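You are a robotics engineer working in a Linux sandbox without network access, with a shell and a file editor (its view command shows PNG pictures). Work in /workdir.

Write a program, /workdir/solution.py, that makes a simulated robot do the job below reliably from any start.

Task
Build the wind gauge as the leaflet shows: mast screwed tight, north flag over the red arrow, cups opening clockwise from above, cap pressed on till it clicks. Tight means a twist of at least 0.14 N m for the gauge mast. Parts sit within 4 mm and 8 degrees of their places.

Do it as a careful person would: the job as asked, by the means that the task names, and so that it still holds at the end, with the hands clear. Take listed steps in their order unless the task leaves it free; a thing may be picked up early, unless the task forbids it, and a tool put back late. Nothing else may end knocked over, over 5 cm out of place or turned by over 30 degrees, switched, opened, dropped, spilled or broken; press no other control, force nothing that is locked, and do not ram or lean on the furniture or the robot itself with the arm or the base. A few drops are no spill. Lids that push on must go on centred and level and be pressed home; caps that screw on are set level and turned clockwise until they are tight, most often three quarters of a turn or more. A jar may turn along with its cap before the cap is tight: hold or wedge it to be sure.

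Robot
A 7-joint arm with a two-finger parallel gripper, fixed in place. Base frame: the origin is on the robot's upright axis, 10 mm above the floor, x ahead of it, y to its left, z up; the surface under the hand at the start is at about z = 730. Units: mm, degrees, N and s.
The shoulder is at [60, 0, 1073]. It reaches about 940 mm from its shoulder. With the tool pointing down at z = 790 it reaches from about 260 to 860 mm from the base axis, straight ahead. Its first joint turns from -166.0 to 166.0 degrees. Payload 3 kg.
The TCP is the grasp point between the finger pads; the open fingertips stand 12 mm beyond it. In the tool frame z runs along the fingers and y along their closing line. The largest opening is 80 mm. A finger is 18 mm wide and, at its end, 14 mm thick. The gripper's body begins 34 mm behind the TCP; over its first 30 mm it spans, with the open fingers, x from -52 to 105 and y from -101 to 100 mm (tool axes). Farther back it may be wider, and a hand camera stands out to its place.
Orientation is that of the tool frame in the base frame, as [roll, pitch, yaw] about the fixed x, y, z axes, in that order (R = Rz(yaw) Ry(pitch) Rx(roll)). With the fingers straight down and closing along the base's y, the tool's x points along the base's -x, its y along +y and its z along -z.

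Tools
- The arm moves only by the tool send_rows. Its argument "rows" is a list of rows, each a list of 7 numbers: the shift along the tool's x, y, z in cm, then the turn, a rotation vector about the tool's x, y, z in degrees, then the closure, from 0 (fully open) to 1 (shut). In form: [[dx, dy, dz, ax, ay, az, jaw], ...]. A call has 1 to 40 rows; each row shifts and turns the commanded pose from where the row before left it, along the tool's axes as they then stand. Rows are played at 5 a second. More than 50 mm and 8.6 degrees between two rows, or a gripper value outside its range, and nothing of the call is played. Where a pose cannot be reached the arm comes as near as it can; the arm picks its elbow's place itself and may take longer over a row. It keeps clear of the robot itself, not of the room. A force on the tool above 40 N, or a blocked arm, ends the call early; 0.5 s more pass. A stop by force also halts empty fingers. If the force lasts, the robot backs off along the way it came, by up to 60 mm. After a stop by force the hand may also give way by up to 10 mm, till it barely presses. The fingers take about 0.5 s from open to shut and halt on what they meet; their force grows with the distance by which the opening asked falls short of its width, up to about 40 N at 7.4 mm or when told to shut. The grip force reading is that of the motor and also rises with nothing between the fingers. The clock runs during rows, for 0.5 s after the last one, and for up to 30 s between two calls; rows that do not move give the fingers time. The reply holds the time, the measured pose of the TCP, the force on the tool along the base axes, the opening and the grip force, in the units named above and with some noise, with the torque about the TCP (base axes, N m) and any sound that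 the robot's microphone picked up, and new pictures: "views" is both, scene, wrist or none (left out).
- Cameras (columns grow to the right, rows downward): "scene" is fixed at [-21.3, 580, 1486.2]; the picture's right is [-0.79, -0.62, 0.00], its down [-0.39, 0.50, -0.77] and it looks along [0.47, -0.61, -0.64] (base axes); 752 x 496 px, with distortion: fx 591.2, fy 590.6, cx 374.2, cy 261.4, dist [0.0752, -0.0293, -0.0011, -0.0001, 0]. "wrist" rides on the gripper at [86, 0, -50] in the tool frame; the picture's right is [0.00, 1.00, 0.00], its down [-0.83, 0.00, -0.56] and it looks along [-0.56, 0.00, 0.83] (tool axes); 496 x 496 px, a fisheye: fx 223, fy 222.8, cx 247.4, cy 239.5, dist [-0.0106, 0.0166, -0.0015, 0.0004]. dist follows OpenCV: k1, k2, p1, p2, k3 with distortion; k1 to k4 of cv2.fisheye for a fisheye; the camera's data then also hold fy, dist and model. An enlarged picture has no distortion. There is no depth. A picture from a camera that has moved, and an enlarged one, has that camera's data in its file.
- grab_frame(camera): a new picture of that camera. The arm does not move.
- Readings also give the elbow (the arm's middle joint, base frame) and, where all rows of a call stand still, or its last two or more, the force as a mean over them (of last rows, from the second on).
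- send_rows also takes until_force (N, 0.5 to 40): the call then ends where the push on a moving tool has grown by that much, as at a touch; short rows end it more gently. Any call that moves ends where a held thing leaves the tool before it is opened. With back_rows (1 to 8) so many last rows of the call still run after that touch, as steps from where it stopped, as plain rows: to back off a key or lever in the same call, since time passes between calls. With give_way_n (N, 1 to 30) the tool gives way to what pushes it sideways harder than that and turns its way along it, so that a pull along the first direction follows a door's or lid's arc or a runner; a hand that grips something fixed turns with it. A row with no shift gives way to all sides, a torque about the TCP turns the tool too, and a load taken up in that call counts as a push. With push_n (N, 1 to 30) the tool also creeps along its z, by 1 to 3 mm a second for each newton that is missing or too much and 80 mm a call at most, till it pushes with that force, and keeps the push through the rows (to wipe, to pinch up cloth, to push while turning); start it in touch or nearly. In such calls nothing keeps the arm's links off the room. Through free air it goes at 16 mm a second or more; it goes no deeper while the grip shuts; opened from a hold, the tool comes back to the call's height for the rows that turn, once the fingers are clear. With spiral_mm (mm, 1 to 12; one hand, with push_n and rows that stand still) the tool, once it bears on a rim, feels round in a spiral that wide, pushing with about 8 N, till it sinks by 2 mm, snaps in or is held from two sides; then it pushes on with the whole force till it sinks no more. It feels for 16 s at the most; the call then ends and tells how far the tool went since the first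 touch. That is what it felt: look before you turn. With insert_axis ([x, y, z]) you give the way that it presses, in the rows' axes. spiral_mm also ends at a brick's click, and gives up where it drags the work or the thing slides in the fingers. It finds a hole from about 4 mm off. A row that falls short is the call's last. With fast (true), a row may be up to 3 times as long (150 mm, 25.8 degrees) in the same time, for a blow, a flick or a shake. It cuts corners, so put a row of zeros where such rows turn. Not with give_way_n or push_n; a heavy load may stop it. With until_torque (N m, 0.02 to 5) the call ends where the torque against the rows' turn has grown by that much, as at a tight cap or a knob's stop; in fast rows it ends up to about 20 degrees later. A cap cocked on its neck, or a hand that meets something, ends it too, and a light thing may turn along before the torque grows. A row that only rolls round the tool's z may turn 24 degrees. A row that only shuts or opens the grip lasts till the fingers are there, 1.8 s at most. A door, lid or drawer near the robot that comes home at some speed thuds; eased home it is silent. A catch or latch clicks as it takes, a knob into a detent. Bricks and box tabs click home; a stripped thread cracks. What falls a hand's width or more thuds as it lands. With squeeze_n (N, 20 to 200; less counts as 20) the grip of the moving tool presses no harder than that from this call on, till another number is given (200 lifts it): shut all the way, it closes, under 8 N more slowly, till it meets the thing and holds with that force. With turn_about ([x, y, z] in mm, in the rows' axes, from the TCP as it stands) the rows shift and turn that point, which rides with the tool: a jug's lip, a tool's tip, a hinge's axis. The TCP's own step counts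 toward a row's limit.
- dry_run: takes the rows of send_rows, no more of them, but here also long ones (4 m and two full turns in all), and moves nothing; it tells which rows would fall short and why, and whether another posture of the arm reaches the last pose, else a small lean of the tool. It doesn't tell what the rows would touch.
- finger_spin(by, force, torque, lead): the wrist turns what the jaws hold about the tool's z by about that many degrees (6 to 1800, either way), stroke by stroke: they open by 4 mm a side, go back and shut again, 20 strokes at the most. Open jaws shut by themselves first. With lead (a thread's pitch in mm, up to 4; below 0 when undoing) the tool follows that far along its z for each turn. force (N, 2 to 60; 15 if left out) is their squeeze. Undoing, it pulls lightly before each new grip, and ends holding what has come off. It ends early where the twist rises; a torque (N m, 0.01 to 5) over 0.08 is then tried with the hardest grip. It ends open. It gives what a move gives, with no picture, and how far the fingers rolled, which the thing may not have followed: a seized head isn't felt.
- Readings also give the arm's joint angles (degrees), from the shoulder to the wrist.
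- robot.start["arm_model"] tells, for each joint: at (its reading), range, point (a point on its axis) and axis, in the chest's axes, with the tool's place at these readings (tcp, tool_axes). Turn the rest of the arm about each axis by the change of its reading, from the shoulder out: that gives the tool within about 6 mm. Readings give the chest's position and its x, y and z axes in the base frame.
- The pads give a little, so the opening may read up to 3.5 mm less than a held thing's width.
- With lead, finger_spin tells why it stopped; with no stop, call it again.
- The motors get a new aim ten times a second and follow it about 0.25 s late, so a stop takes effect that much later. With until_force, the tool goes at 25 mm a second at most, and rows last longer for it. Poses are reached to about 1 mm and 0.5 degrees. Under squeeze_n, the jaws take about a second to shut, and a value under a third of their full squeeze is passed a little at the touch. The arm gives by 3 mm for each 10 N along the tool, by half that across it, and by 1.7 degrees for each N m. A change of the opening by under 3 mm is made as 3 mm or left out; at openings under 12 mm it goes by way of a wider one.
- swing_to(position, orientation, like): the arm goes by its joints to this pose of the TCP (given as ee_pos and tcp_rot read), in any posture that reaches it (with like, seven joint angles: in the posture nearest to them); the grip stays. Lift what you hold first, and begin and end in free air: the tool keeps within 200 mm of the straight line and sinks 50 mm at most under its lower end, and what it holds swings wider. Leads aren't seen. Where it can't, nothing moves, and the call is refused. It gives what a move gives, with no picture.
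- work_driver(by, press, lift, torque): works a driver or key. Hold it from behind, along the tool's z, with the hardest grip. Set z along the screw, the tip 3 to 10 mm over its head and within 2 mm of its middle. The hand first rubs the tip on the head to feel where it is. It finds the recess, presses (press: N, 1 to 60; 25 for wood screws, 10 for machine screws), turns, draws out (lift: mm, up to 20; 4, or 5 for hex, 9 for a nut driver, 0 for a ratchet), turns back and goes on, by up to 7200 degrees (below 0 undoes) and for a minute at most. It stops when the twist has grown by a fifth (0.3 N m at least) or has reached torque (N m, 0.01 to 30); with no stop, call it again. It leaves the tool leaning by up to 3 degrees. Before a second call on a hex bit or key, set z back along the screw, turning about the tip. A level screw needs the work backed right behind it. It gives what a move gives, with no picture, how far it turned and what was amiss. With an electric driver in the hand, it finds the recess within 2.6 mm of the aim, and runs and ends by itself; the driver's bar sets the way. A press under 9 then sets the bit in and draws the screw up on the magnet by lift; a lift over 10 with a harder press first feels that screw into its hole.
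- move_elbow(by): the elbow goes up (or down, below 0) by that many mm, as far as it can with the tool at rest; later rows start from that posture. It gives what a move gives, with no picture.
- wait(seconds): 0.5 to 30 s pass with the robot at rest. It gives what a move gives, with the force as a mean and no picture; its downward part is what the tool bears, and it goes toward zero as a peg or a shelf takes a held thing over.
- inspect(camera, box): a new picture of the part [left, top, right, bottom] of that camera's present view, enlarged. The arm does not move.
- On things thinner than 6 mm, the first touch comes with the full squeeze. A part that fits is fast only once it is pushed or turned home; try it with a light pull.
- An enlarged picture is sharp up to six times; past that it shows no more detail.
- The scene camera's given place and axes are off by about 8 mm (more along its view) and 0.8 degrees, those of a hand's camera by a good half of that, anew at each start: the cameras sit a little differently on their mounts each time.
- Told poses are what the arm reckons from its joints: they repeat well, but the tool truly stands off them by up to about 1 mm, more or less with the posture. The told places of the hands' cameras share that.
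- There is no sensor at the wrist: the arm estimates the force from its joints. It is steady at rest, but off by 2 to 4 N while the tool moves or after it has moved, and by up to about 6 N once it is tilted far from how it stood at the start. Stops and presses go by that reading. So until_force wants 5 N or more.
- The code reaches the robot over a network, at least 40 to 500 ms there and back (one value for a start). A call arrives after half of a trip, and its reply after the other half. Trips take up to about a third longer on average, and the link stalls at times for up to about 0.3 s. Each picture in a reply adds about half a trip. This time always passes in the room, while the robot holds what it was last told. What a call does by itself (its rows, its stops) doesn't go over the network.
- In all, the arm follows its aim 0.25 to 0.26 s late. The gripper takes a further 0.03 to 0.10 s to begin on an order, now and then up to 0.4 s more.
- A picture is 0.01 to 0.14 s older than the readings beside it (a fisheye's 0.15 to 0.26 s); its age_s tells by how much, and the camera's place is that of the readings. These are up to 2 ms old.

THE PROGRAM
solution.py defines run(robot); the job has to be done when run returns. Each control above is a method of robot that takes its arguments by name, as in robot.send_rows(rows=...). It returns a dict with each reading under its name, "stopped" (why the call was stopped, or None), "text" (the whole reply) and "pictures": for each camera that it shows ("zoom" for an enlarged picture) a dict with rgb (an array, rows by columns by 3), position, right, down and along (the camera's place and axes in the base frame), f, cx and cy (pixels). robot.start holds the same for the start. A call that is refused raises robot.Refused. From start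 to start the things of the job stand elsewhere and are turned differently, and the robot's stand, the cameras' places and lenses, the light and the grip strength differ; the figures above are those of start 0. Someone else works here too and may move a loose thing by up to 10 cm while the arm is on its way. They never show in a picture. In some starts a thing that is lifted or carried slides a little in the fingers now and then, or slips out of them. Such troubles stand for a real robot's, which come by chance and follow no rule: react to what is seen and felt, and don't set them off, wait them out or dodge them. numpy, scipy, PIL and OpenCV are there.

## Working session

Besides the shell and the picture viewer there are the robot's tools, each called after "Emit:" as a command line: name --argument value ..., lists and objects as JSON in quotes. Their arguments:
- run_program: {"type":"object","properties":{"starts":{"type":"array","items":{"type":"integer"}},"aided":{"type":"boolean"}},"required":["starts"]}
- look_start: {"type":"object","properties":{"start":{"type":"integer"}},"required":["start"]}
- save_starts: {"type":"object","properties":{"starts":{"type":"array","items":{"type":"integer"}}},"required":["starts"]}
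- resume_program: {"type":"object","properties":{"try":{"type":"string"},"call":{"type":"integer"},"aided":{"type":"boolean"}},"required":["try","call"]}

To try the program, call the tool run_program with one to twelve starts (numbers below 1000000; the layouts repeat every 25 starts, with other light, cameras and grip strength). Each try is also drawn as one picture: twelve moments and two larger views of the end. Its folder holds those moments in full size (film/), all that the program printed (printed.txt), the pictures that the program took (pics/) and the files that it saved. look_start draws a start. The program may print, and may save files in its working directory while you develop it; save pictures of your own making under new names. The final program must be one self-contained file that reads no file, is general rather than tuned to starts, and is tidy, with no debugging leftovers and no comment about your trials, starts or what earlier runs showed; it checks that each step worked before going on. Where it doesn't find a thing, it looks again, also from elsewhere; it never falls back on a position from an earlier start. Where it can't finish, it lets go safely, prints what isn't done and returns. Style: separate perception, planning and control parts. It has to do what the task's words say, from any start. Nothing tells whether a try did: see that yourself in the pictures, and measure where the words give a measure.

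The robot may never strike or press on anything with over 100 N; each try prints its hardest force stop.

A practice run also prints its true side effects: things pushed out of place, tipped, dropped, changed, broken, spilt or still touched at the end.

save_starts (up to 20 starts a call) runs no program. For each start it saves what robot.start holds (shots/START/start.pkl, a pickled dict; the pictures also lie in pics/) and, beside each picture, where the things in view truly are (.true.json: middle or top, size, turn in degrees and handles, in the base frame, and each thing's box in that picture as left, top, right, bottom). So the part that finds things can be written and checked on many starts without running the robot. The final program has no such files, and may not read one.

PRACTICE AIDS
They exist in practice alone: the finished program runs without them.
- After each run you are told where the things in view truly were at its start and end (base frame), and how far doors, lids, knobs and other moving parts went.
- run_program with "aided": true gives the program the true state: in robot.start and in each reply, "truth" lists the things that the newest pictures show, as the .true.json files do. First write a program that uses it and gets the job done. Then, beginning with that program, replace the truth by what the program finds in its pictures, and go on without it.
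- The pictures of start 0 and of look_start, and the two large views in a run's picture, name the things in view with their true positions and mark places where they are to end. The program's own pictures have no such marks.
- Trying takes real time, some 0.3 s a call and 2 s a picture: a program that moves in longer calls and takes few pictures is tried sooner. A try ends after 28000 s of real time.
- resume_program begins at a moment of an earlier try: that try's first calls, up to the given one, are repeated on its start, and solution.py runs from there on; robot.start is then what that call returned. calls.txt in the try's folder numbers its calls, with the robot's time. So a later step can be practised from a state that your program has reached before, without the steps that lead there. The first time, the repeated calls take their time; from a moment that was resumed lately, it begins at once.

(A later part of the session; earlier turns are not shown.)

```bash
cd /workdir && cat src/52_scout.py; cat dev/surveytest.py; cat dev/build.sh
```

```text
# =============================================================================
# Control: looking for things
# =============================================================================

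BENCH_LEVEL = 745.0
SPOT_SPACING = 50


def grid_of_spots(half_length, half_width):
    return np.array([(x, y, 0) for x in range(-half_length, half_length + 1, SPOT_SPACING)
                     for y in range(-half_width, half_width + 1, SPOT_SPACING)])


def find_base(arm, cameras, kinematics):
    """The base's rough pose, from the scene camera or else from the wrist camera swept over the bench."""
    def views():
        yield cameras.scene()
        start = arm.joints
        for swing in (0, 30, 60, -30):
            posture = start + (swing, 0, 0, -15, 0, 15, 0)
            arm.swing(kinematics.tool_at(posture), posture)
            arm.settle()
            yield cameras.wrist(apply(arm.tool, (-50, 0, 330)), 300)
            yield cameras.scene()

    for view in views():
        fits = search(BASE, [view], red_spots(view, BENCH_LEVEL), 55)
        if fits and fits[0][0] > 0.45:
            return upright(fits[0][1])
    raise Setback("the base is nowhere to be seen")


class Scout:
    """Moves the wrist camera about and keeps the world up to date."""

    def __init__(self, mover, cameras):
        self.mover, self.cameras = mover, cameras
        self.arm, self.router, self.world = mover.arm, mover.router, mover.router.world
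        self.mistaken = []

    def picture(self, point, radius, without=()):
        """A view from where the hand is, in which the hand and the other known things are accounted for."""
        view = self.cameras.wrist(point, radius)
        view.blockers.append((hand_outline(round(self.arm.opening)), self.arm.tool))
        for shape, T in self.world.bodies(without):
            view.account_for(shape, T)
        return view

    def sights(self, point, pitch, bearing=0.0, loose=False):
        """Lines of sight near the one that leans by pitch, toward a bearing counted from the arm's; with their costs."""
        outward = heading(point - self.router.kinematics.shoulder)

        def sight(lean, way):
            return (turn("z", outward + way) @ turn("y", -lean))[:3, 2] * -1

        wanted = sight(pitch, bearing)
        others = [sight(lean, way) for lean in range(12, 65, 12) for way in range(0, 360, 30)]
        return [(s, angle_between(s, wanted) / 12) for s in [wanted] + others if loose or angle_between(s, wanted) < 35]

    def look(self, point, radius, distance, sights, without=()):
        """A view of the ball about the point along one of the sights, or None if the arm reaches none."""
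        self.mover.withdraw()
        for farther in (1, 1.2):
            postures = self.router.viewpoints(point, distance * farther, sights, self.cameras.mount, self.arm.joints, self.mover.load)
            for posture in itertools.islice(postures, 4):
                with contextlib.suppress(NoWay):
                    self.mover.travel(posture)
                    self.arm.settle()
                    return self.picture(point, radius, without)
        return None

    def views_of(self, part, T, pitch, radius, count, without=()):
        """Views of a part at this pose from well apart, in which little hides it."""
        shape = part.kind.shape
        point, marks = apply(T, shape.middle), apply(T, thinned(shape.skin, 30))
        others = [(other, inverse(P)) for other, P in self.world.bodies((part,))
                  if np.linalg.norm((apply(P, other.middle) - point)[:2]) < 250 and apply(P, other.corners)[:, 2].max() > point[2] + 8]

        def hidden_share(sight):
            hidden = [other.hides(apply(back, point - 300 * sight), apply(back, marks)) for other, back in others]
            return np.any(hidden, axis=0).mean()

        sights = [(s, abs(angle_between(s, -UP) - pitch) / 15 + 5 * hidden_share(s)) for s, _ in self.sights(point, pitch, loose=True)]
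        views = []
        for _ in range(count):
            view = self.look(point, radius, 290, sorted(sights, key=lambda s: s[1])[:36], (part, *without))
            if view is not None:
                views.append(view)
                sights = [(s, cost) for s, cost in sights if angle_between(s, point - view.eye) > 27]
        return views

    def measure_base(self):
        """Finds the base's exact pose and, with it, how the wrist camera truly sits."""
        point = apply(self.world.tray, (0, 0, 30))
        view = self.look(point, 150, 400, self.sights(point, 20))
        fits = search(BASE, [self._bare(view)], [self.world.tray[:3, 3]], 70) if view else []
        if not fits or fits[0][0] < LIKELY:
            raise Setback("the base is not where the first look showed it")
        self.world.lay_out(upright(fits[0][1]))
        point = apply(self.world.tray, (0, 0, 30))
        self.arm.set_opening(44)
        views, pad_views = [], []
        for pitch, bearing in ((45, 0), (42, 70), (25, 140), (25, -140), (42, -70)):
            view = self.look(point, 92, 300, self.sights(point, pitch, bearing))
            if view:
                views.append(self._bare(view))
                pad_views.append((self.cameras.wrist(self.arm.tool[:3, 3], 45), self.arm.tool, self.arm.opening))
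        result = calibrate(views, self.world.tray, pad_views)
        if result is None:
            raise Setback("the views of the base don't agree")
        self.cameras.error = result[0]
        self.world.lay_out(result[1])
        for view in views: view.camera = view.told @ result[0]  # dev
        show("base", views, BASE.shape, self.world.tray, to_vector(self.cameras.error))  # dev

    @staticmethod
    def _bare(view):
        """The view with only the hand accounted for."""
        del view.blockers[1:]
        return view

    def measure_leaflet(self):
        point = apply(self.world.tray, (0, 260, 100))
        view = self.look(point, 300, 480, self.sights(point, 45))
        self.world.leaflet = view and locate_leaflet(view, self.world.tray)
        show("leaflet", [view], LEAFLET.shape, self.world.leaflet)  # dev

    def _likelihood(self, part):
        """A function that tells how likely a pose is for the part.

        The part has to be on the bench, in nothing else and not where it was sought in vain.
        It is seldom far off the tray, and with nothing to prop it, it seldom hovers or, if a vane, stands on edge.
        """
        shape, others = part.kind.shape, self.world.bodies((part,))
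        barred = [spot for kind, spot in self.mistaken if kind is part.kind]
        barred += [apply(P, shape.middle) for other, P in others if other is shape]

        def likelihood(T):
            points, middle = apply(T, thinned(shape.skin, 100)), apply(T, shape.middle)
            lowest = apply(T, shape.corners)[:, 2].min() - self.world.tray[2, 3]
            gaps = np.array([other.distance(apply(inverse(P), points)) for other, P in others])
            possible = (TABLE_LEVEL - 12 < lowest < MAST_TOP and np.mean(gaps < -1.5, axis=1).max() < 0.3
                        and all(np.linalg.norm(spot - middle) > 15 for spot in barred))
            is_odd = gaps.min() > 3 and (lowest > 8 or part.kind in (TAIL, POINTER) and abs(T[2, 1]) < 0.4)
            off_tray = GROUND[0].distance(apply(inverse(self.world.tray), [middle]) * (1, 1, 0))[0]
            return possible * (0.65 if is_odd else 1) * np.clip(1.1 - off_tray / 400, 0.75, 1)

        return likelihood

    def _take_stock(self, parts, views, spots):
        """Finds the parts in wide views, one after the other; returns those whose places are in doubt."""
        last_poses = [[] if part.pose is None else [part.pose] for part in parts]
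        for part in parts:
            part.pose = part.seat = None
        for view in views if self.world.leaflet is not None else ():
            view.account_for(LEAFLET.shape, self.world.leaflet)
        doubtful = []
        for part, last in zip(parts, last_poses):
            guesses = homes(part.kind, self.world.tray) + last
            score, T = locate(part.kind, views, guesses, spots, 0.72 * SPOT_SPACING, self._likelihood(part))
            log("stock", part.kind.name, round(score, 2), T)  # dev
            if score > LIKELY:
                part.pose = T
                for view in views:
                    view.account_for(part.kind.shape, T)
            if score < CERTAIN + 0.04:
                doubtful.append(part)
        show_all("stock", views, self.world)  # dev
        return doubtful

    def survey(self, pitch=0):
        """Looks over the whole bench for all the loose parts; returns those whose places are in doubt."""
        loose = [part for part in self.world.parts if not part.mounted and part is not self.mover.part]
        points = apply(self.world.tray, [(x, -25, 10) for x in range(-380, 381, 190)])
        views = [self.look(point, 235, 430, self.sights(point, pitch), loose) for point in points[::-1]]
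        spots = apply(self.world.tray, grid_of_spots(580, 225))
        return self._take_stock(loose, [view for view in views if view], spots)

    def look_around(self, point):
        """Looks for the loose parts near a point, and for those that are lost."""
        loose = [part for part in self.world.parts if not part.mounted and part is not self.mover.part
                 and (part.pose is None or np.linalg.norm((part.middle - point)[:2]) < 130)]
        point = np.r_[point[:2], self.world.tray[2, 3]]
        view = self.look(point, 190, 400, self.sights(point, 0), loose)
        if view:
            self._take_stock(loose, [view], point + grid_of_spots(125, 125))

    def examine(self, part):
        """Measures a loose part from near by, again if it lay off the views' middle; tells whether it is there."""
        for _ in range(2):
            views = self.views_of(part, part.pose, 25, max(70, part.kind.shape.radius + 20), 2)
            spot = np.r_[part.middle[:2], self.world.tray[2, 3]]
            score, T = locate(part.kind, views, [part.pose], [spot], 30, self._likelihood(part), enough=0.75)
            show("examine " + part.kind.name, views, part.kind.shape, T, score)  # dev
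            part.pose = T if score > SURE - 0.08 else None
            if part.pose is None or np.linalg.norm((part.middle - spot)[:2]) < 20:
                break
        return part.pose is not None

    def measure(self, part, least=LIKELY, pitch=40):
        """Measures a part that sits in a seat or carries one; tells whether it is there."""
        kind = part.kind
        views = self.views_of(part, part.pose, pitch, max(45, kind.shape.radius + 15), 2)
        if part.seat:
            score, T = locate_seated(kind, part.pose, views, np.r_[-3, 3:part.seat.depth:3])
        else:
            score, T = locate_standing(kind, part.pose, views)
        if not kind.period:
            T = T @ turn("z", heading((inverse(T) @ part.pose)[:3, 0]))
        show("measure " + kind.name, views, kind.shape, T, score, to_vector(inverse(part.pose) @ T))  # dev
        if score > least:
            self.world.move(part, T)
        return score > least

    def measure_carrier(self, carrier):
        """Measures a carrier; where it isn't clearly seen, the base may have been moved with all that is on it."""
        if self.measure(carrier, SURE - 0.05):
            return
        base = self.world.base
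        views = self.views_of(base, base.pose, 35, 190, 2, [part for part in self.world.parts if part.seat])
        fits = search(BASE, views, [base.pose[:3, 3]], 110)
        if fits and fits[0][0] > LIKELY and np.any(np.greater(gap(fits[0][1], base.pose), (8, 4))):
            self.world.move(base, upright(fits[0][1]))
        self.measure(base)
        if not self.measure(carrier, pitch=28):
            raise Setback(f"the {carrier.kind.name} is not where it was")

    def is_seated(self, part):
        """Whether a part sits in its seat. A look that says no is checked from elsewhere."""
        expected = part.pose
        for pitch in (40, 58):
            self.world.move(part, expected)
            if self.measure(part, pitch=pitch) and part.seat.holds(part, loosely=True):
                return True
        return False

    def sight_from_above(self, part, point):
        """Corrects a part's pose by a look at the point where the hand is about to take it."""
        shape = part.kind.shape
        self.arm.settle()
        view = self.picture(point, min(shape.radius + 25, 60), (part,))
        score, T = locate_below(part.kind, part.pose, view)
        show("hover " + part.kind.name, [view], shape, T, score, to_vector(inverse(part.pose) @ T))  # dev
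        if score < LIKELY - 0.05:
            raise Setback(f"the {part.kind.name} is no longer where it lay")
        part.pose = T

    def sight_carrier(self, carrier, view):
        """Corrects a carrier's pose by the view from the hand's place over its seat."""
        kind = carrier.kind
        freedom = (0.5, 0.5, 0.2, 1, 1, 3) if kind in SPINNERS else (0.6, 0.6, 0.2, 0.01, 0.01, 0.3)

        def fitted(yaw):
            T = fit_pose(kind.shape, carrier.pose @ turn("z", yaw), views, (2.5, 1.5, 0.8, 0.5), freedom, pose(carrier.pose[:3, 3]))
            return support(kind.shape, T, views), T

        views = [view] + ([self.picture(carrier.pose[:3, 3], kind.shape.radius + 5)] if kind in SPINNERS else [])
        for view in views:
            view.blockers = [(other, T) for other, T in view.blockers if T is not carrier.pose]
            view.blockers.append((self.mover.part.kind.shape, self.arm.tool @ self.mover.held))
        score, T = fitted(0)
        if score < SURE and kind in SPINNERS:
            other = max((fitted(wrap(yaw, kind.period)) for yaw in range(0, kind.period, 3)), key=lambda fit: fit[0])
            score, T = other if other[0] > score + 0.08 else (score, T)
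        show("carrier " + kind.name, views, kind.shape, T, score, to_vector(inverse(carrier.pose) @ T))  # dev
        if score > LIKELY:
            self.world.move(carrier, T)

    def pin_down(self, part):
        """Makes sure of a part's pose. One that has left its seat unseen is sought there again the next time."""
        seat = part.seat
        if seat:
            self.measure_carrier(seat.carrier)
            if self.is_seated(part):
                return
        part.seat = None
        if not self._track_down(part):
            part.seat, part.pose = seat, seat and seat.pose
            raise Setback(f"the {part.kind.name} is nowhere to be seen")

    def _track_down(self, part):
        """Looks ever more widely for a loose part; tells whether it is found."""
        last = None if part.pose is None else part.middle
        if last is not None and self.examine(part):
            return True
        searches = [functools.partial(self.look_around, last)] * (last is not None)
        for widen in searches + [self.survey, functools.partial(self.survey, 30)]:
            widen()
            if part.pose is not None:
                spot = part.middle
                if self.examine(part):
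                    return True
                self.mistaken = [*self.mistaken[-8:], (part.kind, spot)]
        return False
exec(open('/workdir/dev/lib.py').read())
from multiprocessing import Pool
def log(*a):
    if os.environ.get("V") and a[0]=="stock" and len(a)==4 and os.environ["V"] in a[1]: print(a[1],a[2],None if a[3] is None else to_vector(a[3]).round())
show_all=log
def f(run):
    s=int(run.split('start')[1]);W,K,R,P=world_at(run,0)
    n=[int(l.split('#')[1].split()[0]) for l in open(f'runs/{run}/log.txt') if '#' in l and 'stock' in l][0]
    V,_=shot(run,n);S=Scout.__new__(Scout);S.world=W;S.mistaken=[]
    E,B=recal(run);W.lay_out(B)
    for v in V:
        v.camera=v.told@E
        v.blockers=[b for b in v.blockers if not any(b[0] is k.shape for k in KINDS+[LEAFLET])]
    for p in W.parts:p.pose=None
    t=time.time();S._take_stock(W.parts,V,apply(W.tray, grid_of_spots(580,225)))
    bad=[]
    for p in W.parts:
        d=min(np.linalg.norm(p.middle-t_['centre']) for t_ in things(s)+[dict(name=p.kind.name,centre=(0,0,0))] if t_['name']==p.kind.name) if p.pose is not None else -1
        if not 0<=d<8 and not (p.kind is ROTOR and 0<d<35): bad.append((p.kind.name,round(d)))
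    print(run,bad,'%.0fs'%(time.time()-t),flush=True)
Pool(2).map(f,sys.argv[1:],1)
#!/bin/bash
# build.sh [final | extra dev file]
cd /workdir
if [ "$1" = final ]; then cat src/*.py | grep -v '# dev$' > solution.py; else cat src/*.py dev/hooks.py $1 > solution.py; fi
python3 -m py_compile solution.py
```

```bash
cd /workdir && cat src/36_locate.py src/34_calibrate.py; cat dev/lib.py; dev/build.sh
```

```text
LIKELY, SURE, CERTAIN = 0.3, 0.5, 0.57


def levelled(kind, T, views):
    """(Support, pose) with the part set flat, where it is nearly so and the views bear that out as well."""
    middle = apply(T, kind.shape.middle)
    views = showing(views, middle)[:3]
    score = support(kind.shape, T, views)
    if not kind.period and abs(T[2, 2]) < 0.7:
        T = T @ turn("z", heading(T[2, :2]) - 90)
    if kind.period == 180 and T[2, 1] < -0.5:
        T = T @ turn("z", 180)
    rests = [rest @ twin for rest in kind.rests + kind.falls for twin in kind.twins()]
    up = max((T[:3, :3] @ rest[2, :3] for rest in rests), key=lambda v: v[2])
    tilt = angle_between(up, UP)
    stands_on_tenon = kind.has_tenon and T[2, 2] > 0.7
    if np.radians(tilt) * kind.shape.radius < 5 and not stands_on_tenon:
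        flat = from_vector(np.r_[middle, unit(np.cross(up, UP)) * tilt]) @ shift(*-middle) @ T
        flat = fit_pose(kind.shape, flat, views, (2, 1.2, 0.7), LEVEL)
        flat_score = support(kind.shape, flat, views)
        if flat_score > score - 0.03:
            return flat_score, flat
    return score, T


def homes(kind, base):
    """The poses in which the tray's fittings hold a part of this kind."""
    if kind is MAST:
        return [base @ MAST_RING]
    if kind in (TAIL, POINTER):
        return [base @ holder @ shift(z=ARM_HEIGHT) @ turn("z", yaw) for holder in HOLDERS for yaw in (0, 180)]
    return []


def polished(kind, T, views):
    """The best of the fits that begin a little off this pose."""
    middle = apply(T, kind.shape.middle)
    jolts = np.random.default_rng(0).normal(0, (2, 2, 4, 2, 2, 160 / kind.shape.radius), (10, 6))
    return max((refine(kind.shape, shift(*middle) @ from_vector(jolt) @ shift(*-middle) @ T, views) for jolt in jolts),
               key=lambda fit: fit[0])


def lookalikes(kind, T, views, most_spin):
    """Other poses with much the same outline: a cap upturned, or a cup spun about its axis where the views show its foot."""
    if kind is CAP:
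        return [T @ shift(z=CAP_HEIGHT + rise) @ UPSIDE_DOWN for rise in (-2, 0, 2)]
    if kind is CUP and any(np.sum(kind.shape.edge[visible_edges(kind.shape, T, view), 2] < 8) >= 25 for view in views):
        return [T @ CUP_AXIS @ turn("z", angle) @ inverse(CUP_AXIS) for angle in range(-most_spin, most_spin + 1, 3)]
    return []


def exposure(shape, T, views):
    """The largest share of the shape that one of the views has a clear line to."""
    points = apply(T, thinned(shape.skin, 40))
    return max((np.mean(view.contains(view.project(points)) & ~view.hidden(points)) for view in views), default=0.0)


def distinctness(kind, T, views):
    """Less than 1 for a flag at this pose if its colour spreads all about it, as it does on a cloth."""
    middle = apply(T, kind.shape.middle)
    shares = []
    for view in showing(views, middle)[:3] if kind in FLAGS else ():
        ring = view.project(middle + np.array(circle(kind.shape.radius + 5, 0)) @ view.camera[:3, :3].T)
        shares.append(sample(view.paints[main_paint(paint_numbers(kind.shape))], ring[None]) > 0.8)
    return min(1.0, 1.1 - np.mean(shares)) if shares else 1.0


def locate(kind, views, guesses, spots, reach, likelihood, enough=CERTAIN):
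    """The best (support, pose) for a part: at one of the guessed poses if its support is enough, or else near one of the spots."""
    def guessed():
        tried = [refine(kind.shape, T, views) for T in guesses]
        return [right_side_up(fit, views) if kind is CUP else fit for fit in tried]

    def best_polished():
        return [polished(kind, T, views) for score, T in fits[:4] if score > LIKELY - 0.05]

    def ranked_with(found):
        weighed = [(score * likelihood(T) * distinctness(kind, T, views), T)
                   for score, T in found if exposure(kind.shape, T, views) > 0.45]
        return sorted(fits + [fit for fit in weighed if fit[0] > 0], key=lambda fit: -fit[0])

    fits = []
    for stage in (guessed, functools.partial(search, kind, views, spots, reach), best_polished,
                  functools.partial(search, kind, views, spots, reach, unusual=True), best_polished):
        fits = ranked_with(stage())
        if fits and fits[0][0] > enough:
            break
    if not fits:
        return 0.0, None
    fits = ranked_with([refine(kind.shape, T, views) for T in lookalikes(kind, fits[0][1], views, 180)])
    return levelled(kind, fits[0][1], views)


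def locate_standing(kind, T, views):
    """The best (support, pose) for a thing that stands flat on the tray, near this pose."""
    template = Template(kind.shape)
    turned = [T @ turn("z", yaw) for yaw in (-6, -3, 0, 3, 6)]
    starts = [T] + [P for view in views for _, P in template.slid(turned, [view], 17)]
    poses = [fit_pose(kind.shape, P, views, (2.5, 1.5, 1.0, 0.7), (5, 5, 0.5, 0.01, 0.01, 3)) for P in starts]
    return max(((support(kind.shape, P, views), P) for P in poses), key=lambda fit: fit[0])


def locate_seated(kind, T, views, rises):
    """The best (support, pose) for a part that should sit at this pose. It may stand higher by a rise, or have spun."""
    freedom = (0.7, 0.7, 0.7, 2, 2, 10) if kind in SPINNERS else (1, 1, 1, 1, 1, 1.5)

    def fitted(start):
        P = fit_pose(kind.shape, start, views, (3, 2, 1.2, 0.7), freedom, pose(start[:3, 3]))
        return support(kind.shape, P, views), P

    expected = fitted(T)
    if expected[0] > 0.7:
        return expected
    template = Template(kind.shape)
    starts = [T @ shift(z=rise) for rise in rises] + [P for view in views for _, P in template.slid([T], [view], 6)]
    if kind in SPINNERS:
        starts += [T @ turn("z", wrap(yaw, kind.period)) for yaw in range(0, kind.period, 4)]
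    other = max(map(fitted, starts), key=lambda fit: fit[0], default=expected)
    return other if other[0] > max(1.1 * expected[0] + 0.05, LIKELY + 0.1) else expected


def locate_below(kind, T, view):
    """The best (support, pose) for a part that lies within a few mm of this pose."""
    starts = [shift(x, y) @ T for x, y in itertools.product((0, -1.6, 1.6), repeat=2)]
    poses = [fit_pose(kind.shape, P, [view], (2, 1.2, 0.7), (1.5, 1.5, 0.3, 0.5, 0.5, 2)) for P in starts]
    return max(((support(kind.shape, P, [view]), P) for P in poses), key=lambda fit: fit[0] - 0.02 * gap(fit[1], T)[0])


def locate_leaflet(view, base):
    """The pose of the leaflet, which stands behind the tray, or None."""
    template = Template(LEAFLET.shape)
    guesses = []
    for y in range(150, 300, 15):
        guesses += template.slid([base @ shift(0, y, TABLE_LEVEL) @ turn("z", yaw) for yaw in range(-30, 31)], [view], 80)
    poses = [fit_pose(LEAFLET.shape, T, [view], (12, 8, 4, 2), (30, 30, 0.01, 0.01, 0.01, 10))
             for _, T in distinct(guesses, LEAFLET.shape, 8, 8)]
    T = max(poses, key=lambda P: edge_support(LEAFLET.shape, P, [view]))
    return T if edge_support(LEAFLET.shape, T, [view]) > 0.4 else None


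def locate_held(kind, held, tool, view):
    """The best (support, pose in the tool frame) for a held part, which may have slid or swung between the pads.

    Such slips show in the crosswise edges, so these count for more. A pose that shows
    less of the part is easier to bear out, so it counts for less.
    """
    shape = kind.shape
    ways = np.array([-tool[:3, :3].T @ way_out(tool), (0, 0, 1)])

    def fitted(T, reach, freedom):
        T = fit_pose(shape, tool @ T, [view], (reach, 0.6 * reach, 0.7, 0.5), freedom, tool)
        _, crosswise = edge_evidence(shape, T, view, crosswise_edges(shape, T, view))
        return (support(shape, T, [view]) + crosswise) / 2, inverse(tool) @ T

    def oddness(T):
        change = to_vector(T @ inverse(held))
        slides = np.maximum(ways @ change[:3], 0)
        strays = np.linalg.norm(change[:3] - slides[:, None] * ways, axis=1)
        return np.min(0.003 * slides + 0.012 * strays) + np.abs(change[3:]) @ (0.002, 0.006, 0.002)

    def likeliest():
        extents = np.array([edge_evidence(shape, tool @ T, view)[0] + 1 for _, T in fits])
        merits = np.array([score - LIKELY for score, _ in fits]) * np.sqrt(extents / extents.max()) - [oddness(T) for _, T in fits]
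        return fits[0] if merits[0] > merits.max() - 0.03 else fits[merits.argmax()]

    fits = [fitted(held, 1.8, (0.7, 0.7, 0.7, 1.5, 1, 1.5))]
    if fits[0][0] < 0.8:
        slides = np.unique([np.round(way * length) for way in ways for length in (0, 2, 5, 8, 11, 14)], axis=0)
        slips = itertools.product(slides, (0, -4, 4, -10, 10, -18, 18, -30, 30))
        fits += [fitted(shift(*slide) @ turn("y", swing) @ held, 3.0, (3, 0.7, 3, 2, 8, 5)) for slide, swing in slips]
        spun = [T for start in (held, likeliest()[1]) for T in lookalikes(kind, tool @ start, [view], 24)]
        fits += [fitted(inverse(tool) @ T, 2.0, (1, 0.7, 1, 2, 2, 2)) for T in spun]
    return likeliest()


def base_alone(view, guess):
    """The best (edge support, pose) for the base in one view, whose camera may be well off its told place."""
    template, sight = Template(BASE.shape), unit(view.eye - guess[:3, 3])
    starts = [shift(*sight * nearer) @ guess @ turn("z", yaw) for nearer in range(-30, 31, 10) for yaw in (-3, 0, 3)]
    poses = [T for start in starts for _, T in template.slid([start], [view], 50)]
    poses = [fit_pose(BASE.shape, T, [view], (6, 4, 2.5, 1.5, 1), (12, 12, 12, 1, 1, 3)) for T in poses]
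    return max(((edge_support(BASE.shape, T, [view]), T) for T in poses), key=lambda fit: fit[0])


def pads_alone(view, tool, opening):
    """The best (edge support, place of the TCP in the camera's frame) for the finger pads in one view."""
    half = opening / 2
    pad = tapered((-5.6, span(17.7), (half - 0.1, half + 8.3)), (9.5, span(17.7), (half - 0.1, half + 9.6)))
    pads = Shape([pad, pad.moved(turn("z", 180))], spacing=1.5)
    poses = [fit_pose(pads, tool @ shift(*offset), [view], (2, 1.2, 0.7, 0.5), (2, 2, 2, 0.01, 0.01, 0.01), tool)
             for offset in itertools.product((-1.5, 0, 1.5), repeat=3)]
    return max(((edge_support(pads, T, [view]), view.local(T[:3, 3])) for T in poses), key=lambda fit: fit[0])


def calibrate(views, base, pad_views):
    """The error of the wrist camera's told mount and the base's pose; None if the views disagree.

    The views of the base fix the camera for far things, and each (view, tool, opening) of the pads for near ones.
    """
    scatter = np.array([0.5, 0.5, 1.5, 0.3, 0.3, 0.12])
    plate = shift(z=15)

    def unpack(x):
        return from_vector(x[:6]), base @ from_vector(np.r_[x[6:9], 0, 0, x[9]])

    def misses(x):
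        error, T = unpack(x)
        pairs = [(inverse(told @ error) @ T @ plate, seen) for told, seen in sightings]
        return np.array([np.r_[(A - B)[:3, 3], to_vector(A @ inverse(B))[3:]] for A, B in pairs]) / scatter

    def solve(pads=()):
        def residuals(x):
            near = [(apply(unpack(x)[0], seen) - told) / 0.35 for told, seen in pads]
            return np.r_[misses(x).ravel(), np.ravel(near), x[:3] / 6, x[3:6] / 0.4]

        return least_squares(residuals, np.zeros(10), loss="soft_l1").x

    def pad_sightings(error):
        for view, tool, opening in pad_views:
            view.camera = view.told @ error
            score, seen = pads_alone(view, tool, opening)
            log("pads", score, seen - view.local(tool[:3, 3]))  # dev
            if score > SURE:
                yield apply(inverse(view.told), tool[:3, 3]), seen

    fits = [base_alone(view, base) for view in views]
    sightings = [(view.told, inverse(view.camera) @ T @ plate) for view, (score, T) in zip(views, fits) if score > 0.45]
    while len(sightings) >= 3:
        x = solve()
        worst = np.abs(misses(x)).max(axis=1)
        log("calibrate", np.array([fit[0] * 100 for fit in fits]), worst)  # dev
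        if worst.max() < 6:
            return unpack(solve(list(pad_sightings(unpack(x)[0]))))
        del sightings[worst.argmax()]
    return None
import os;os.environ["OPENBLAS_NUM_THREADS"]="1"
import sys,glob,pickle,time,json,os
for f in sorted(glob.glob('/workdir/src/*.py')): exec(compile(open(f).read(),f,'exec'))
np.set_printoptions(suppress=True,precision=2,linewidth=160)
def data(s):
    return pickle.load(open(sorted(glob.glob(f'/workdir/runs/*_start{s}/data.pkl'))[-1],'rb'))
SETS=[0,2,3,7,8,11,13,14,17,20,23,24]
def things(s):
    seen={}
    for c in ['scene','wrist']:
        for t in json.load(open(f'/workdir/shots/{s%25}/pics/000_{c}.true.json'))['things']:
            seen[(t['name'],tuple(t['centre']))]=t
    return [seen[k] for k in sorted(seen)]
def draw(view,items,scale=1,text=None):
    im=cv2.resize(view.rgb,None,fx=scale,fy=scale,interpolation=cv2.INTER_CUBIC).copy()
    for shape,T in items:
        i=visible_edges(shape,T,view)
        for p in (view.project(apply(T,shape.edge[i]))+.5)*scale-.5: cv2.circle(im,tuple((p*8).round().astype(int).tolist()),5,(0,255,255),-1,cv2.LINE_AA,3)
    if text: cv2.putText(im,text,(3,22),0,.75,(0,0,0),4);cv2.putText(im,text,(3,22),0,.75,(255,255,0),2)
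    return im
def mont(ims,cols,S,out='/workdir/pics/a.png'):
    H=int(S*max(i.shape[0]/max(i.shape[:2]) for i in ims))+1
    W=np.zeros((H*((len(ims)+cols-1)//cols),S*cols,3),'u1')
    for i,im in enumerate(ims):
        f=S/max(im.shape[:2]);im=cv2.resize(im,None,fx=f,fy=f,interpolation=cv2.INTER_AREA)[:H,:S]
        W[i//cols*H:i//cols*H+im.shape[0],i%cols*S:i%cols*S+im.shape[1]]=im
    cv2.imwrite(out,W[...,::-1])
def calibrated(s):
    d=data(s);f=f'/tmp/cal{s}.pkl'
    if not os.path.exists(f):
        vs=[View(d[k],camera_pose(d[k])) for k in d if k.startswith('cal')]
        E,B=calibrate(vs,d['B']@from_vector([3,-2,2,0,0,1]),[]);pickle.dump((E,B),open(f,'wb'))
        print(s,to_vector(E),to_vector(inverse(d['B'])@B),np.array([edge_support(BASE.shape,B,[v]) for v in vs]))
    E,B=pickle.load(open(f,'rb'))
    return d,{k:View(z,camera_pose(z)@E) for k,z in d.items() if isinstance(z,dict) and 'rgb' in z},B
cv2.setNumThreads(1)
def kind_of(n): return [k for k in KINDS if k.name==n][0]
def err(kind,T,T0):
    M=shift(*kind.shape.middle) if kind.period==360 else shift(z=kind.shape.middle[2])
    return min((gap(T@S@M,T0@M) for S in kind.twins(2)),key=lambda g:g[1])
def scene_view(c):
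    u,v=np.meshgrid(np.arange(752.),np.arange(496.));f=c['f']
    px=lens_pixels(c,np.c_[(u.ravel()-c['cx']),(v.ravel()-c['cy']),u.ravel()*0+f]).reshape(496,752,2)
    return View(dict(c,rgb=sample(c['rgb'],px)),camera_pose(c))
def start(s): return pickle.load(open(f'/workdir/shots/{s%25}/start.pkl','rb'))
def true_base(s):
    m=[t for t in things(s) if t['name']=='gauge mast'][0]
    return shift(*m['centre'][:2],m['foot_top_z'][0])@turn('z',m['yaw'])@shift(-100,150)
def world_of(s):
    truth=pickle.load(open('/workdir/dev/truth.pkl','rb'))
    d,V,B=calibrated(s);K=Kinematics(d['start']);W=World(B);left=list(truth[s]);W.leaflet=B@shift(0,200,-9)
    for p in W.parts:
        i=[e[0] for e in left].index(p.kind.name);p.pose=left.pop(i)[1]
        if p.kind.period==180 and p.pose[2,1]<-.5: p.pose=p.pose@turn('z',180)
    R=Router(K,W);return W,K,R,Planner(R)
def _shape(i):
    if isinstance(i,tuple): return hand_outline(i[1])
    if isinstance(i,int): return FITTINGS[i][0]
    return [k for k in KINDS+[BASE,LEAFLET,HOLDER] if k.name==i][0].shape
def shot(run,n,blockers=True):
    """views and items of overlay n of a run"""
    d=pickle.load(open(f'/workdir/runs/{run}/ov/{n:03d}.pkl','rb'));views=[]
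    for v in d['views']:
        T=v['told'];pic=dict(rgb=cv2.imread(_pics(run)[v["call"]])[...,::-1].copy(),f=v['f'],cx=v['centre'][0],cy=v['centre'][1],position=T[:3,3],right=T[:3,0],down=T[:3,1],along=T[:3,2])
        w=View(pic,v['camera']);w.blockers=[(_shape(i),P) for i,P in v['blockers'][:None if blockers else 1]];views.append(w)
    return views,[(_shape(i),P) for i,P in d['items']]
def world_at(run,n):
    w=pickle.load(open([f for f in sorted(glob.glob(f'/workdir/runs/{run}/ov/w*.pkl')) if int(f[-8:-4])<=max(n,60)][-1],'rb'))
    K=Kinematics.__new__(Kinematics);K.__dict__.update(w['kin']);W=World(w['tray']);W.base.pose=w['base'];W.leaflet=w['leaflet']
    for p,(T,m) in zip(W.parts,w['parts']): p.pose,p.mounted=T,m
    R=Router(K,W);P=Planner(R);P.shunned=w['shunned'];return W,K,R,P
@functools.lru_cache(None)
def _pics(run):
    calls=[int(l.split()[0]) for l in open(f'/workdir/runs/{run}/io.txt') if l.split()[1]=='inspect']
    files=sorted(glob.glob(f'/workdir/runs/{run}/pics/*_zoom.png'),key=lambda f:int(os.path.basename(f).split('_')[0]))
    return dict(zip(calls[::-1],files[::-1]))
def log(*a): pass
def recal(run):
    f=f'/tmp/recal_{run}.pkl'
    if not os.path.exists(f):
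        views,_=shot(run,1)
        for v in views: v.camera=v.told
        pickle.dump(calibrate(views,true_base(int(run.split('start')[1])),[]),open(f,'wb'))
    return pickle.load(open(f,'rb'))
for _c in (Seat,Part,Kind,Hold,Grip,Goal,Transfer): _c.__repr__=lambda s:'<%s>'%type(s).__name__
```

```bash
cd /workdir && cat src/54_handler.py src/60_job.py
```

```text
# =============================================================================
# Control: taking parts and putting them in place
# =============================================================================

def centred(held, hold):
    """A part's pose in the hand once the closing pads have squared it up."""
    frame = held @ hold.frame
    normal = frame[:3, 1] * np.sign(frame[1, 1])
    squared = from_vector(np.r_[0, 0, 0, np.degrees(np.cross(normal, (0, 1, 0)))]) @ pose(axes=frame[:3, :3])
    return shift(frame[0, 3], 0, frame[2, 3]) @ squared @ inverse(hold.frame)


def next_probe(misses):
    """Where to feel for a seat's mouth, counted from where it is seen, after these (spot, depth sunk) misses.

    A miss that sank deeper than others has stuck on the chamfer, so the mouth is next to it.
    """
    offsets = np.array(list(itertools.product(np.linspace(-4.5, 4.5, 31), repeat=2)))

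    def chances(spots):
        return np.clip(1.8 - cdist(spots, offsets), 0, 0.9)

    belief = (2 + np.sum(offsets ** 2, axis=1)) ** -2
    for spot, sunk in misses:
        chance = chances([spot])[0]
        belief *= 1 - chance
        if sunk > min(other for _, other in misses) + 1.2:
            belief *= 0.1 + (chance > 0)
    return offsets[np.argmax(chances(offsets) @ belief)]


class Handler:
    """The hand's skills."""
    MOST_PROBES = 13
    # By so many degrees the hand can turn about the mast, with its camera between two arms of the cross.
    STROKE = 28

    def __init__(self, mover, scout, planner):
        self.mover, self.scout, self.planner = mover, scout, planner
        self.arm, self.world = mover.arm, scout.world
        self.grip = self.taken_from = None

    @property
    def held_pose(self):
        return self.arm.tool @ self.mover.held

    @property
    def held_tip(self):
        """The point of the held part that goes into its seat first."""
        return apply(self.held_pose, (0, 0, self.mover.part.kind.shape.low[2]))

    def carry_out(self, transfer):
        self.pick(transfer)
        if transfer.goal.seat:
            self.insert(seat_goals(transfer.part.kind, [transfer.goal.seat]))
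        else:
            self.park(parking_goals([transfer.goal.pose]))

    @contextlib.contextmanager
    def _attempt_at(self, tool):
        """After a setback at this pose of the tool, plans prefer other poses."""
        try:
            yield
        except Setback:
            self.planner.shunned.append(tool)
            raise

    def pick(self, transfer):
        """Takes the part and lifts it clear."""
        arm, part, grip = self.arm, transfer.part, transfer.grip
        with self._attempt_at(part.pose @ grip.tool):
            arm.set_opening(grip.opening)
            self.mover.hover(transfer.way_in)
            self.scout.sight_from_above(part, (part.pose @ grip.tool)[:3, 3])
            self._lower_onto(part, part.pose @ grip.tool)
            self._shut_on(grip.hold)
            log("shut", arm.opening, grip.hold.width, to_vector(inverse(part.pose @ grip.tool) @ arm.tool))  # dev
            self.grip, self.taken_from, arm.sounds = grip, part.pose, ""
            if not self._holds():
                arm.set_opening(grip.opening)
                raise Setback(f"the jaws missed the {part.kind.name}")
            self.mover.part, self.mover.held = part, centred(inverse(arm.tool) @ part.pose, grip.hold)
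            part.pose, part.seat, part.mounted = None, None, False
            if arm.nudge(30 * UP, force=15):
                raise Setback(f"the {part.kind.name} has not come up with the hand")
            self.check_hold()

    def _lower_onto(self, part, tool):
        """Lowers the open hand to the grip; where the fingertips have to go down to the tray, until they touch it."""
        arm, out = self.arm, way_out(tool)
        is_low = Load(arm.opening).clearance(self.world.obstacles((part,)), shift(*-2 * out) @ tool, 1.0) < 0
        if not arm.feel(shift(*5 * out) @ tool):
            arm.nudge(tool[:3, 3] - 2.5 * is_low * out - arm.tool[:3, 3], speed=6, force=6)
        if (arm.tool[:3, 3] - tool[:3, 3]) @ out > 3:
            raise Knock(f"the fingers met something above the {part.kind.name}")

    def _shut_on(self, hold):
        """Shuts the jaws. In a rough hold a fingertip may ride up the part, so they go in steps and the hand gives way."""
        arm = self.arm
        for opening in np.arange(arm.opening - 4, 12, -4) if hold.is_rough else ():
            arm.set_opening(opening, hold.squeeze)
            log("step", opening, arm.opening, arm.force)  # dev
            if arm.force[2] > 9:
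                arm.glide(shift(z=0.2 * arm.force[2]) @ arm.tool, speed=20)
            elif arm.opening > opening + 2:
                break
        arm.set_opening(0, hold.squeeze)

    def _holds(self):
        hold = self.grip.hold
        return max(0 if hold.is_rough else hold.width - 4, 0.6) < self.arm.opening < hold.width + 2.5

    def check_hold(self):
        """Measures how the part lies in the hand, and returns the view in which it did."""
        arm, kind = self.arm, self.mover.part.kind
        arm.settle()
        if not self._holds():
            raise Setback(f"the {kind.name} has slipped")
        if self.grip.hold.is_rough:
            return None
        view = self.scout.picture(0.7 * self.held_pose[:3, 3] + 0.3 * arm.tool[:3, 3], 35 + 0.45 * np.linalg.norm(self.mover.held[:3, 3]))
        score, held = locate_held(kind, self.mover.held, arm.tool, view)
        show("held " + kind.name, [view], kind.shape, arm.tool @ held, score, to_vector(held @ inverse(self.mover.held)), arm.opening)  # dev
        if score < LIKELY - 0.1:
            raise Setback(f"the {kind.name} has turned in the fingers")
        self.mover.held = held
        return view

    def carry(self, goals):
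        """Brings the held part over one of the goals, and returns that goal."""
        part = self.mover.part
        transfers = self.planner.placements(part, [replace(self.grip, tool=inverse(self.mover.held))], goals, margin=-2.2)
        for transfer in transfers[:10]:
            way = self.planner.way_to_place(transfer)
            if way:
                with contextlib.suppress(NoWay), self._attempt_at(way.poses[-1]):
                    self.mover.hover(way)
                    return transfer.goal
        self.planner.shunned.append(self.taken_from @ self.grip.tool)
        raise Setback(f"the {part.kind.name} can't be brought to its place in this grip")

    def release(self):
        """Opens the jaws and draws the fingers off the part."""
        self.mover.part.pose = self.held_pose
        self.mover.part = self.mover.held = None
        self.arm.set_opening(max(release_opening(self.grip.hold), self.arm.opening + 6))
        self.arm.nudge(25 * way_out(self.arm.tool), force=12)

    def park(self, goals):
        """Lays the held part down on the tray."""
        goal = self.carry(goals)
        self.arm.nudge(goal.pose[:3, 3] - UP - self.held_pose[:3, 3], speed=12, force=6)
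        self.release()

    def insert(self, goals):
        """Puts the held part into its seat, probing round the mouth where it doesn't go in at once."""
        part, goal, misses = self.mover.part, self.carry(goals), []
        seat, depth = goal.seat, goal.lift - HEADROOM
        place = inverse(seat.pose) @ goal.pose
        with self._attempt_at(goal.pose @ inverse(self.mover.held)):
            for _ in range(self.MOST_PROBES):
                self.scout.sight_carrier(seat.carrier, self.check_hold())
                if gap(goal.pose, seat.pose @ place)[0] > 8:
                    goal = self.carry([replace(goal, pose=seat.pose @ place)])
                    self.scout.sight_carrier(seat.carrier, self.check_hold())
                mouth = seat.pose @ shift(*next_probe(misses), depth) @ place
                sunk = self._enter(mouth, depth)
                if sunk > min((other for _, other in misses), default=0) + 2 and self._is_caught(seat, depth, sunk):
                    break
                misses.append((apply(inverse(seat.pose), self.held_tip)[:2], sunk))
                self.arm.nudge(UP * (mouth[2, 3] + HEADROOM - 2 - self.held_pose[2, 3]), force=15)
            else:
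                raise Setback(f"the {part.kind.name} doesn't find its way in")
            self._slide_down(mouth @ shift(z=-depth), beyond=4 * (depth > seat.depth - 0.1))
        self.release()
        part.pose, part.seat = seat.pose @ shift(z=seat.proud), seat

    def _enter(self, mouth, depth):
        """Lines the part up at the pose in which it meets the seat's mouth, and pushes; returns how far it went past it."""
        arm, kind = self.arm, self.mover.part.kind
        push = depth - 0.5 if kind.has_tenon else min(depth, 7)

        def way_to(height):
            return apply(mouth, (0, 0, height + kind.shape.low[2])) - self.held_tip

        if gap(mouth, self.held_pose)[1] > 0.8 and arm.feel(mouth @ shift(z=HEADROOM - 3) @ inverse(self.mover.held), speed=12):
            return 0.0
        for height in (6, 3):
            arm.nudge(way_to(height), speed=12)
        log("align", -way_to(0), gap(mouth, self.held_pose)[1], arm.force)  # dev
        arm.nudge(way_to(1) * (0.7, 0.7, 1), -(1 + push) * mouth[:3, 2], speed=5, force=7)
        log("enter", -way_to(0), arm.force, arm.stopped)  # dev
        return way_to(0)[2]

    def _is_caught(self, seat, depth, sunk):
        """Whether the held part, which has sunk so far past the seat's mouth, is inside it.

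        An arm that spins on the mast tips or turns aside under a tenon that misses its slot, so there it takes more proof.
        """
        if seat.carrier.kind not in SPINNERS:
            return sunk > min(depth / 2, 4.5)
        if sunk < 9:
            return False
        self.scout.sight_carrier(seat.carrier, self.check_hold())
        return np.linalg.norm(apply(inverse(seat.pose), self.held_tip)[:2]) < 4

    def _slide_down(self, target, beyond):
        """Lowers the part along what guides it, easing off any push from the side."""
        arm, axis = self.arm, target[:3, 2]

        def left():
            return (self.held_pose[:3, 3] - target[:3, 3]) @ axis

        for force in (10, 10, 20):
            stopped = False
            while left() > 5 and not stopped:
                ease = 0.1 * arm.force * (1, 1, 0) * (np.linalg.norm(arm.force[:2]) > 3)
                stopped = arm.nudge(ease - axis * min(left() - 3, 25), speed=20, force=force)
                log("down", (self.held_pose - target)[:3, 3], arm.force, arm.stopped)  # dev
            if left() <= 5:
                arm.nudge(-axis * (left() + beyond), speed=6, force=force)
                log("home", (self.held_pose - target)[:3, 3], arm.force, arm.stopped)  # dev
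            if np.linalg.norm((self.held_pose - target)[:2, 3]) > 7:
                break
            if left() < 2.5 or not self._holds():
                return
        raise Setback(f"the {self.mover.part.kind.name} sticks on its way down")

    def let_go(self):
        """After a setback: lays down what the hand still holds, or notes where it was lost."""
        arm, part = self.arm, self.mover.part
        if part is None:
            return
        arm.set_opening(0, self.grip.hold.squeeze)
        if arm.opening > 0.6:
            with contextlib.suppress(Setback):
                turns = [*self.planner.tray_rests(part.kind), pose(axes=self.taken_from[:3, :3])]
                poses = [T for rest in turns for T in self.planner.parking_poses(part, rest)] + [self.taken_from]
                return self.park(parking_goals(poses, np.linspace(0, 6, len(poses))))
        below = np.r_[self.held_pose[:2, 3], self.world.tray[2, 3]]
        self.release()
        part.pose = set_down(part.kind.shape, part.kind.rests[0], below)

    def _reach_for(self, ways, opening):
        """Brings the empty hand along the first of the ways up to its last leg, and returns the pose at its end."""
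        for way in itertools.islice(ways, 5):
            with contextlib.suppress(NoWay):
                self.arm.set_opening(opening)
                self.mover.hover(way)
                return way.poses[-1]
        raise NoWay("the hand has no way to the mast")

    def screw_tight(self, mast):
        """Spins the mast down its thread by the rod, then tightens it by the foot, where the pads have more leverage."""
        is_snug = self._spin_down(mast)
        mast.pose = mast.seat.pose
        self.scout.measure_carrier(mast.seat.carrier)
        if not is_snug and not (self.scout.measure(mast) and mast.seat.misfit(mast)[1] < 1.5):
            raise Setback("the mast doesn't go down its thread")
        self._tighten(mast)

    def _spin_down(self, mast):
        """Turns the rod clockwise; tells whether the end of the thread was felt twice running. A weak grip may slip before."""
        arm, stops = self.arm, 0
        tool = self._reach_for(self.planner.ways_from_above(mast.seat.pose @ shift(z=MAST_LENGTH - 12), 20), 20)
        with self._attempt_at(tool):
            self._lower_onto(mast, tool)
        for angle in (540, 540, 420, 150, 90, 90):
            arm.spin(by=angle, force=60, lead=THREAD_PITCH, torque=SNUG_TWIST)
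            log("spin", arm.text.split("fingers rolled")[1], (arm.tool - tool)[:3, 3], angle_between(arm.tool[:3, 2], -UP))  # dev
            stops = stops + 1 if "torque asked" in (arm.stopped or "") else 0
            if stops == 2:
                break
            drift = inverse(tool) @ arm.tool
            arm.feel(tool @ shift(z=drift[2, 3]) @ turn("z", heading(drift[:3, 0])))
        arm.nudge(35 * UP)
        return stops == 2

    def _tighten(self, mast):
        """Turns the foot clockwise in strokes that each go far past tight, so that the pads slip on it like a clutch."""
        arm, foot = self.arm, mast.seat.pose @ shift(z=MAST_FOOT - 12)
        tool = self._reach_for(self.planner.ways_from_aside(foot, 30, self.STROKE), 30)
        with self._attempt_at(tool):
            self._lower_onto(mast, tool)
            for _ in range(4):
                arm.set_opening(0, TIGHTENING_SQUEEZE)
                arm.settle()
                step = to_vector(inverse(arm.tool) @ foot @ turn("z", -1) @ inverse(foot) @ arm.tool)
                has_turned = 16 < arm.opening < 22 and not arm.play([step] * self.STROKE, until_force=15)
                log("stroke", has_turned, arm.opening, arm.force, arm.text.split("gripper_force")[1][:7], angle_between(arm.tool[:3, 2], -UP))  # dev
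                arm.set_opening(30)
                if not has_turned or arm.feel(tool):
                    raise Setback("the hand can't turn the mast's foot")

    def press_home(self, cap):
        """Presses on the cap with the shut fingers, ever harder, until it clicks."""
        arm = self.arm

        def has_clicked():
            return "snap" in arm.sounds or "click" in arm.sounds

        top = cap.seat.pose @ shift(z=cap.seat.misfit(cap)[1] + CAP_HEIGHT)
        tool = self._reach_for(self.planner.ways_from_above(top @ shift(z=FINGERTIP + 2), 0), 0)
        for force in (18, 27, 34):
            arm.nudge(tool[:3, 3] - 25 * UP - arm.tool[:3, 3], speed=5, force=force)
            log("press", (arm.tool - tool)[:3, 3], arm.sounds)  # dev
            if has_clicked():
                break
        arm.nudge(25 * UP)
        if not has_clicked():
            raise Setback("the cap doesn't click")
        cap.pose = cap.seat.pose


# =============================================================================
# The job
# =============================================================================

class Job:
    MOST_MOVES = 16

    def __init__(self, robot):
        arm = Arm(robot)
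        cameras, kinematics = Cameras(robot, arm), Kinematics(robot.start)
        self.world = World(find_base(arm, cameras, kinematics))
        router = Router(kinematics, self.world)
        self.mover, self.planner = Mover(arm, router), Planner(router)
        self.assembly = Assembly(self.planner)
        self.scout = Scout(self.mover, cameras)
        self.handler = Handler(self.mover, self.scout, self.planner)
        self.setbacks = self.knocks = 0

    def persist(self, step, tries):
        """Repeats a step until it tells that it is done; tells whether it did. Knocks hint at a thing that was overlooked."""
        for _ in range(tries):
            try:
                if self.knocks >= 3:
                    self.knocks = 0
                    self.take_stock(pitch=25)
                if step():
                    return True
            except Setback as setback:
                print(f"Setback: {setback}.")
                self.setbacks += 1
                self.knocks += isinstance(setback, Knock)
                self.handler.let_go()
        return False

    def get_bearings(self):
        self.scout.measure_base()
        self.scout.measure_leaflet()
        self.take_stock()
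        dump(self.world, self.planner)  # dev
        return True

    def take_stock(self, pitch=0):
        for part in self.scout.survey(pitch):
            with contextlib.suppress(Setback):
                self.scout.pin_down(part)

    def carry_out(self, transfer):
        log("PLAN", describe(transfer))  # dev
        if transfer.goal.seat:
            self.scout.measure_carrier(transfer.goal.seat.carrier)
        self.handler.carry_out(transfer)

    def set_aside(self, part):
        self.scout.pin_down(part)
        transfer = self.assembly.aside(part)
        if transfer:
            self.carry_out(transfer)
        return True

    def advance(self, part, seats):
        """Makes the next move on a measured part's way to one of the seats."""
        dump(self.world, self.planner)  # dev
        measured = [part]
        while (transfer := self.assembly.next_transfer(part, seats)) and transfer.part not in measured:
            self.scout.pin_down(transfer.part)
            measured.append(transfer.part)
        if transfer is None:
            self.scout.look_around(part.middle)
            self.assembly.cleared.clear()
            self.planner.shunned.clear()
            raise Setback(f"the hand has no way to take the {part.kind.name}")
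        self.carry_out(transfer)
        self.assembly.cleared.add((transfer.part, part))

    def stand_up(self, flag):
        """Works toward having the flag stand in a holder; tells whether it does."""
        self.scout.pin_down(flag)
        if any(seat.holds(flag) for seat in self.assembly.racks + self.assembly.seats(flag)):
            return True
        self.advance(flag, self.assembly.free_racks(flag) or self.assembly.seats(flag))
        return False

    def mount(self, part):
        """Works toward having the part fast in its seat; tells whether it is."""
        self.scout.pin_down(part)
        seats = self.assembly.seats(part)
        seat = next((seat for seat in seats if seat.holds(part, loosely=True)), None)
        if seat is None:
            self.advance(part, seats)
            return False
        if part.seat is not seat:
            part.pose, part.seat = seat.aligned(part), seat
        fasten = {MAST: self.handler.screw_tight, CAP: self.handler.press_home}.get(part.kind)
        if fasten:
            fasten(part)
            self.scout.measure_carrier(seat.carrier)
            self.scout.measure(part)
        part.mounted = seat.holds(part)
        log("MOUNTED", part.kind.name, part.mounted, seat.misfit(part))  # dev
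        return part.mounted

    def assemble(self):
        """Takes the leaflet's open steps in their order; tells whether all are done. A mishap may undo an earlier step."""
        last_flag = self.world.part(SOUTH)
        for _ in range(2 * len(KINDS)):
            part = next((part for part in self.assembly.steps if not part.mounted), None)
            if part is None:
                return True
            if part.kind is NORTH and not last_flag.mounted:
                self.persist(functools.partial(self.stand_up, last_flag), self.MOST_MOVES)
            setbacks = self.setbacks
            if not self.persist(functools.partial(self.mount, part), self.MOST_MOVES):
                break
            if self.setbacks > setbacks:
                self.persist(self.inspect, 1)
        return False

    def inspect(self):
        """Looks whether the parts that were mounted in slots have stayed there; tells whether all have."""
        slotted = [part for part in self.assembly.steps if part.mounted and part.kind.has_tenon]
        self.scout.measure(self.world.base)
        for carrier, parts in itertools.groupby(slotted, key=lambda part: part.seat.carrier):
            self.scout.measure(carrier)
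            for part in parts:
                part.mounted = self.scout.is_seated(part)
                log("FINAL", part.kind.name, part.mounted, part.seat.misfit(part))  # dev
        return all(part.mounted for part in slotted)

    def build(self):
        if self.persist(self.get_bearings, 3):
            for part in self.assembly.hemmed_in():
                self.persist(functools.partial(self.set_aside, part), 4)
            self.persist(lambda: not self.assemble() or self.inspect(), 3)
        with contextlib.suppress(Setback):
            self.mover.withdraw()
        return [part.kind.name for part in self.assembly.steps if not part.mounted]


def run(robot):
    robot = Logged(robot)  # dev
    try:
        missing = Job(robot).build()
    except Setback as setback:
        print(f"Not done: {setback}, so nothing is built.")
    else:
        print("Not done: " + ", ".join(missing) + "." if missing else "The wind gauge is built.")
```

```bash
cd /workdir && ls runs | grep -E '^02[67]_' | tr '\n' ' '; (timeout 570 python3 dev/surveytest.py $(ls runs | grep '^027_start' | head -8))
```

```text
026_start25 026_start29 026_start30 026_start31 026_start33 026_start34 026_start35 026_start38 026_start39 026_start42 026_start46 026_start49 027_start51 027_start52 027_start53 027_start57 027_start61 027_start62 027_start65 027_start66 027_start68 027_start69 027_start70 027_start73 027_start51 [('compass cross', 15), ('vane boom', 15), ('gauge mast', 13), ('vane tail', 15), ('vane pointer', 16), ('wind cup', 14), ('wind cup', 15), ('wind cup', 13), ('north flag', 15), ('east flag', 15), ('south flag', 15), ('west flag', 16), ('spacer sleeve', 15), ('mast cap', 14), ('brass bearing', 15)] 112s
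027_start53 [('compass cross', 10), ('vane boom', 9), ('gauge mast', 12), ('vane tail', 10), ('vane pointer', 10), ('wind cup', 11), ('wind cup', 9), ('wind cup', 8), ('north flag', 10), ('east flag', 11), ('south flag', 10), ('west flag', 10), ('spacer sleeve', 10), ('mast cap', 11), ('brass bearing', 11)] 143s
027_start61 [('compass cross', 10), ('vane boom', 10), ('gauge mast', 10), ('vane tail', 12), ('vane pointer', 13), ('wind cup', 14), ('wind cup', 12), ('wind cup', 15), ('north flag', 13), ('east flag', 12), ('south flag', 13), ('west flag', 13), ('spacer sleeve', 11), ('mast cap', 11), ('brass bearing', 11)] 106s
027_start65 [('gauge mast', 9), ('vane tail', 9), ('vane pointer', 10), ('wind cup', 9), ('wind cup', 9), ('wind cup', 10), ('north flag', 8), ('east flag', 8), ('south flag', 9), ('west flag', 8), ('spacer sleeve', 9)] 109s
027_start66 [('compass cross', 14), ('vane boom', 15), ('gauge mast', 12), ('vane tail', 14), ('vane pointer', 14), ('wind cup', 13), ('wind cup', 14), ('wind cup', 16), ('north flag', 13), ('east flag', 13), ('south flag', 14), ('west flag', 13), ('spacer sleeve', 12), ('mast cap', 14), ('brass bearing', 14)] 134smultiprocessing.pool.RemoteTraceback: 
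"""
Traceback (most recent call last):
  File "/workdir/dev/surveytest.py", line 7, in f
    s=int(run.split('start')[1]);W,K,R,P=world_at(run,0)
                                         ~~~~~~~~^^^^^^^
  File "<string>", line 68, in world_at
IndexError: list index out of range
"""

The above exception was the direct cause of the following exception:

Traceback (most recent call last):
  File "/workdir/dev/surveytest.py", line 21, in <module>
    Pool(2).map(f,sys.argv[1:],1)
    ~~~~~~~~~~~^^^^^^^^^^^^^^^^^^
IndexError: list index out of range
```

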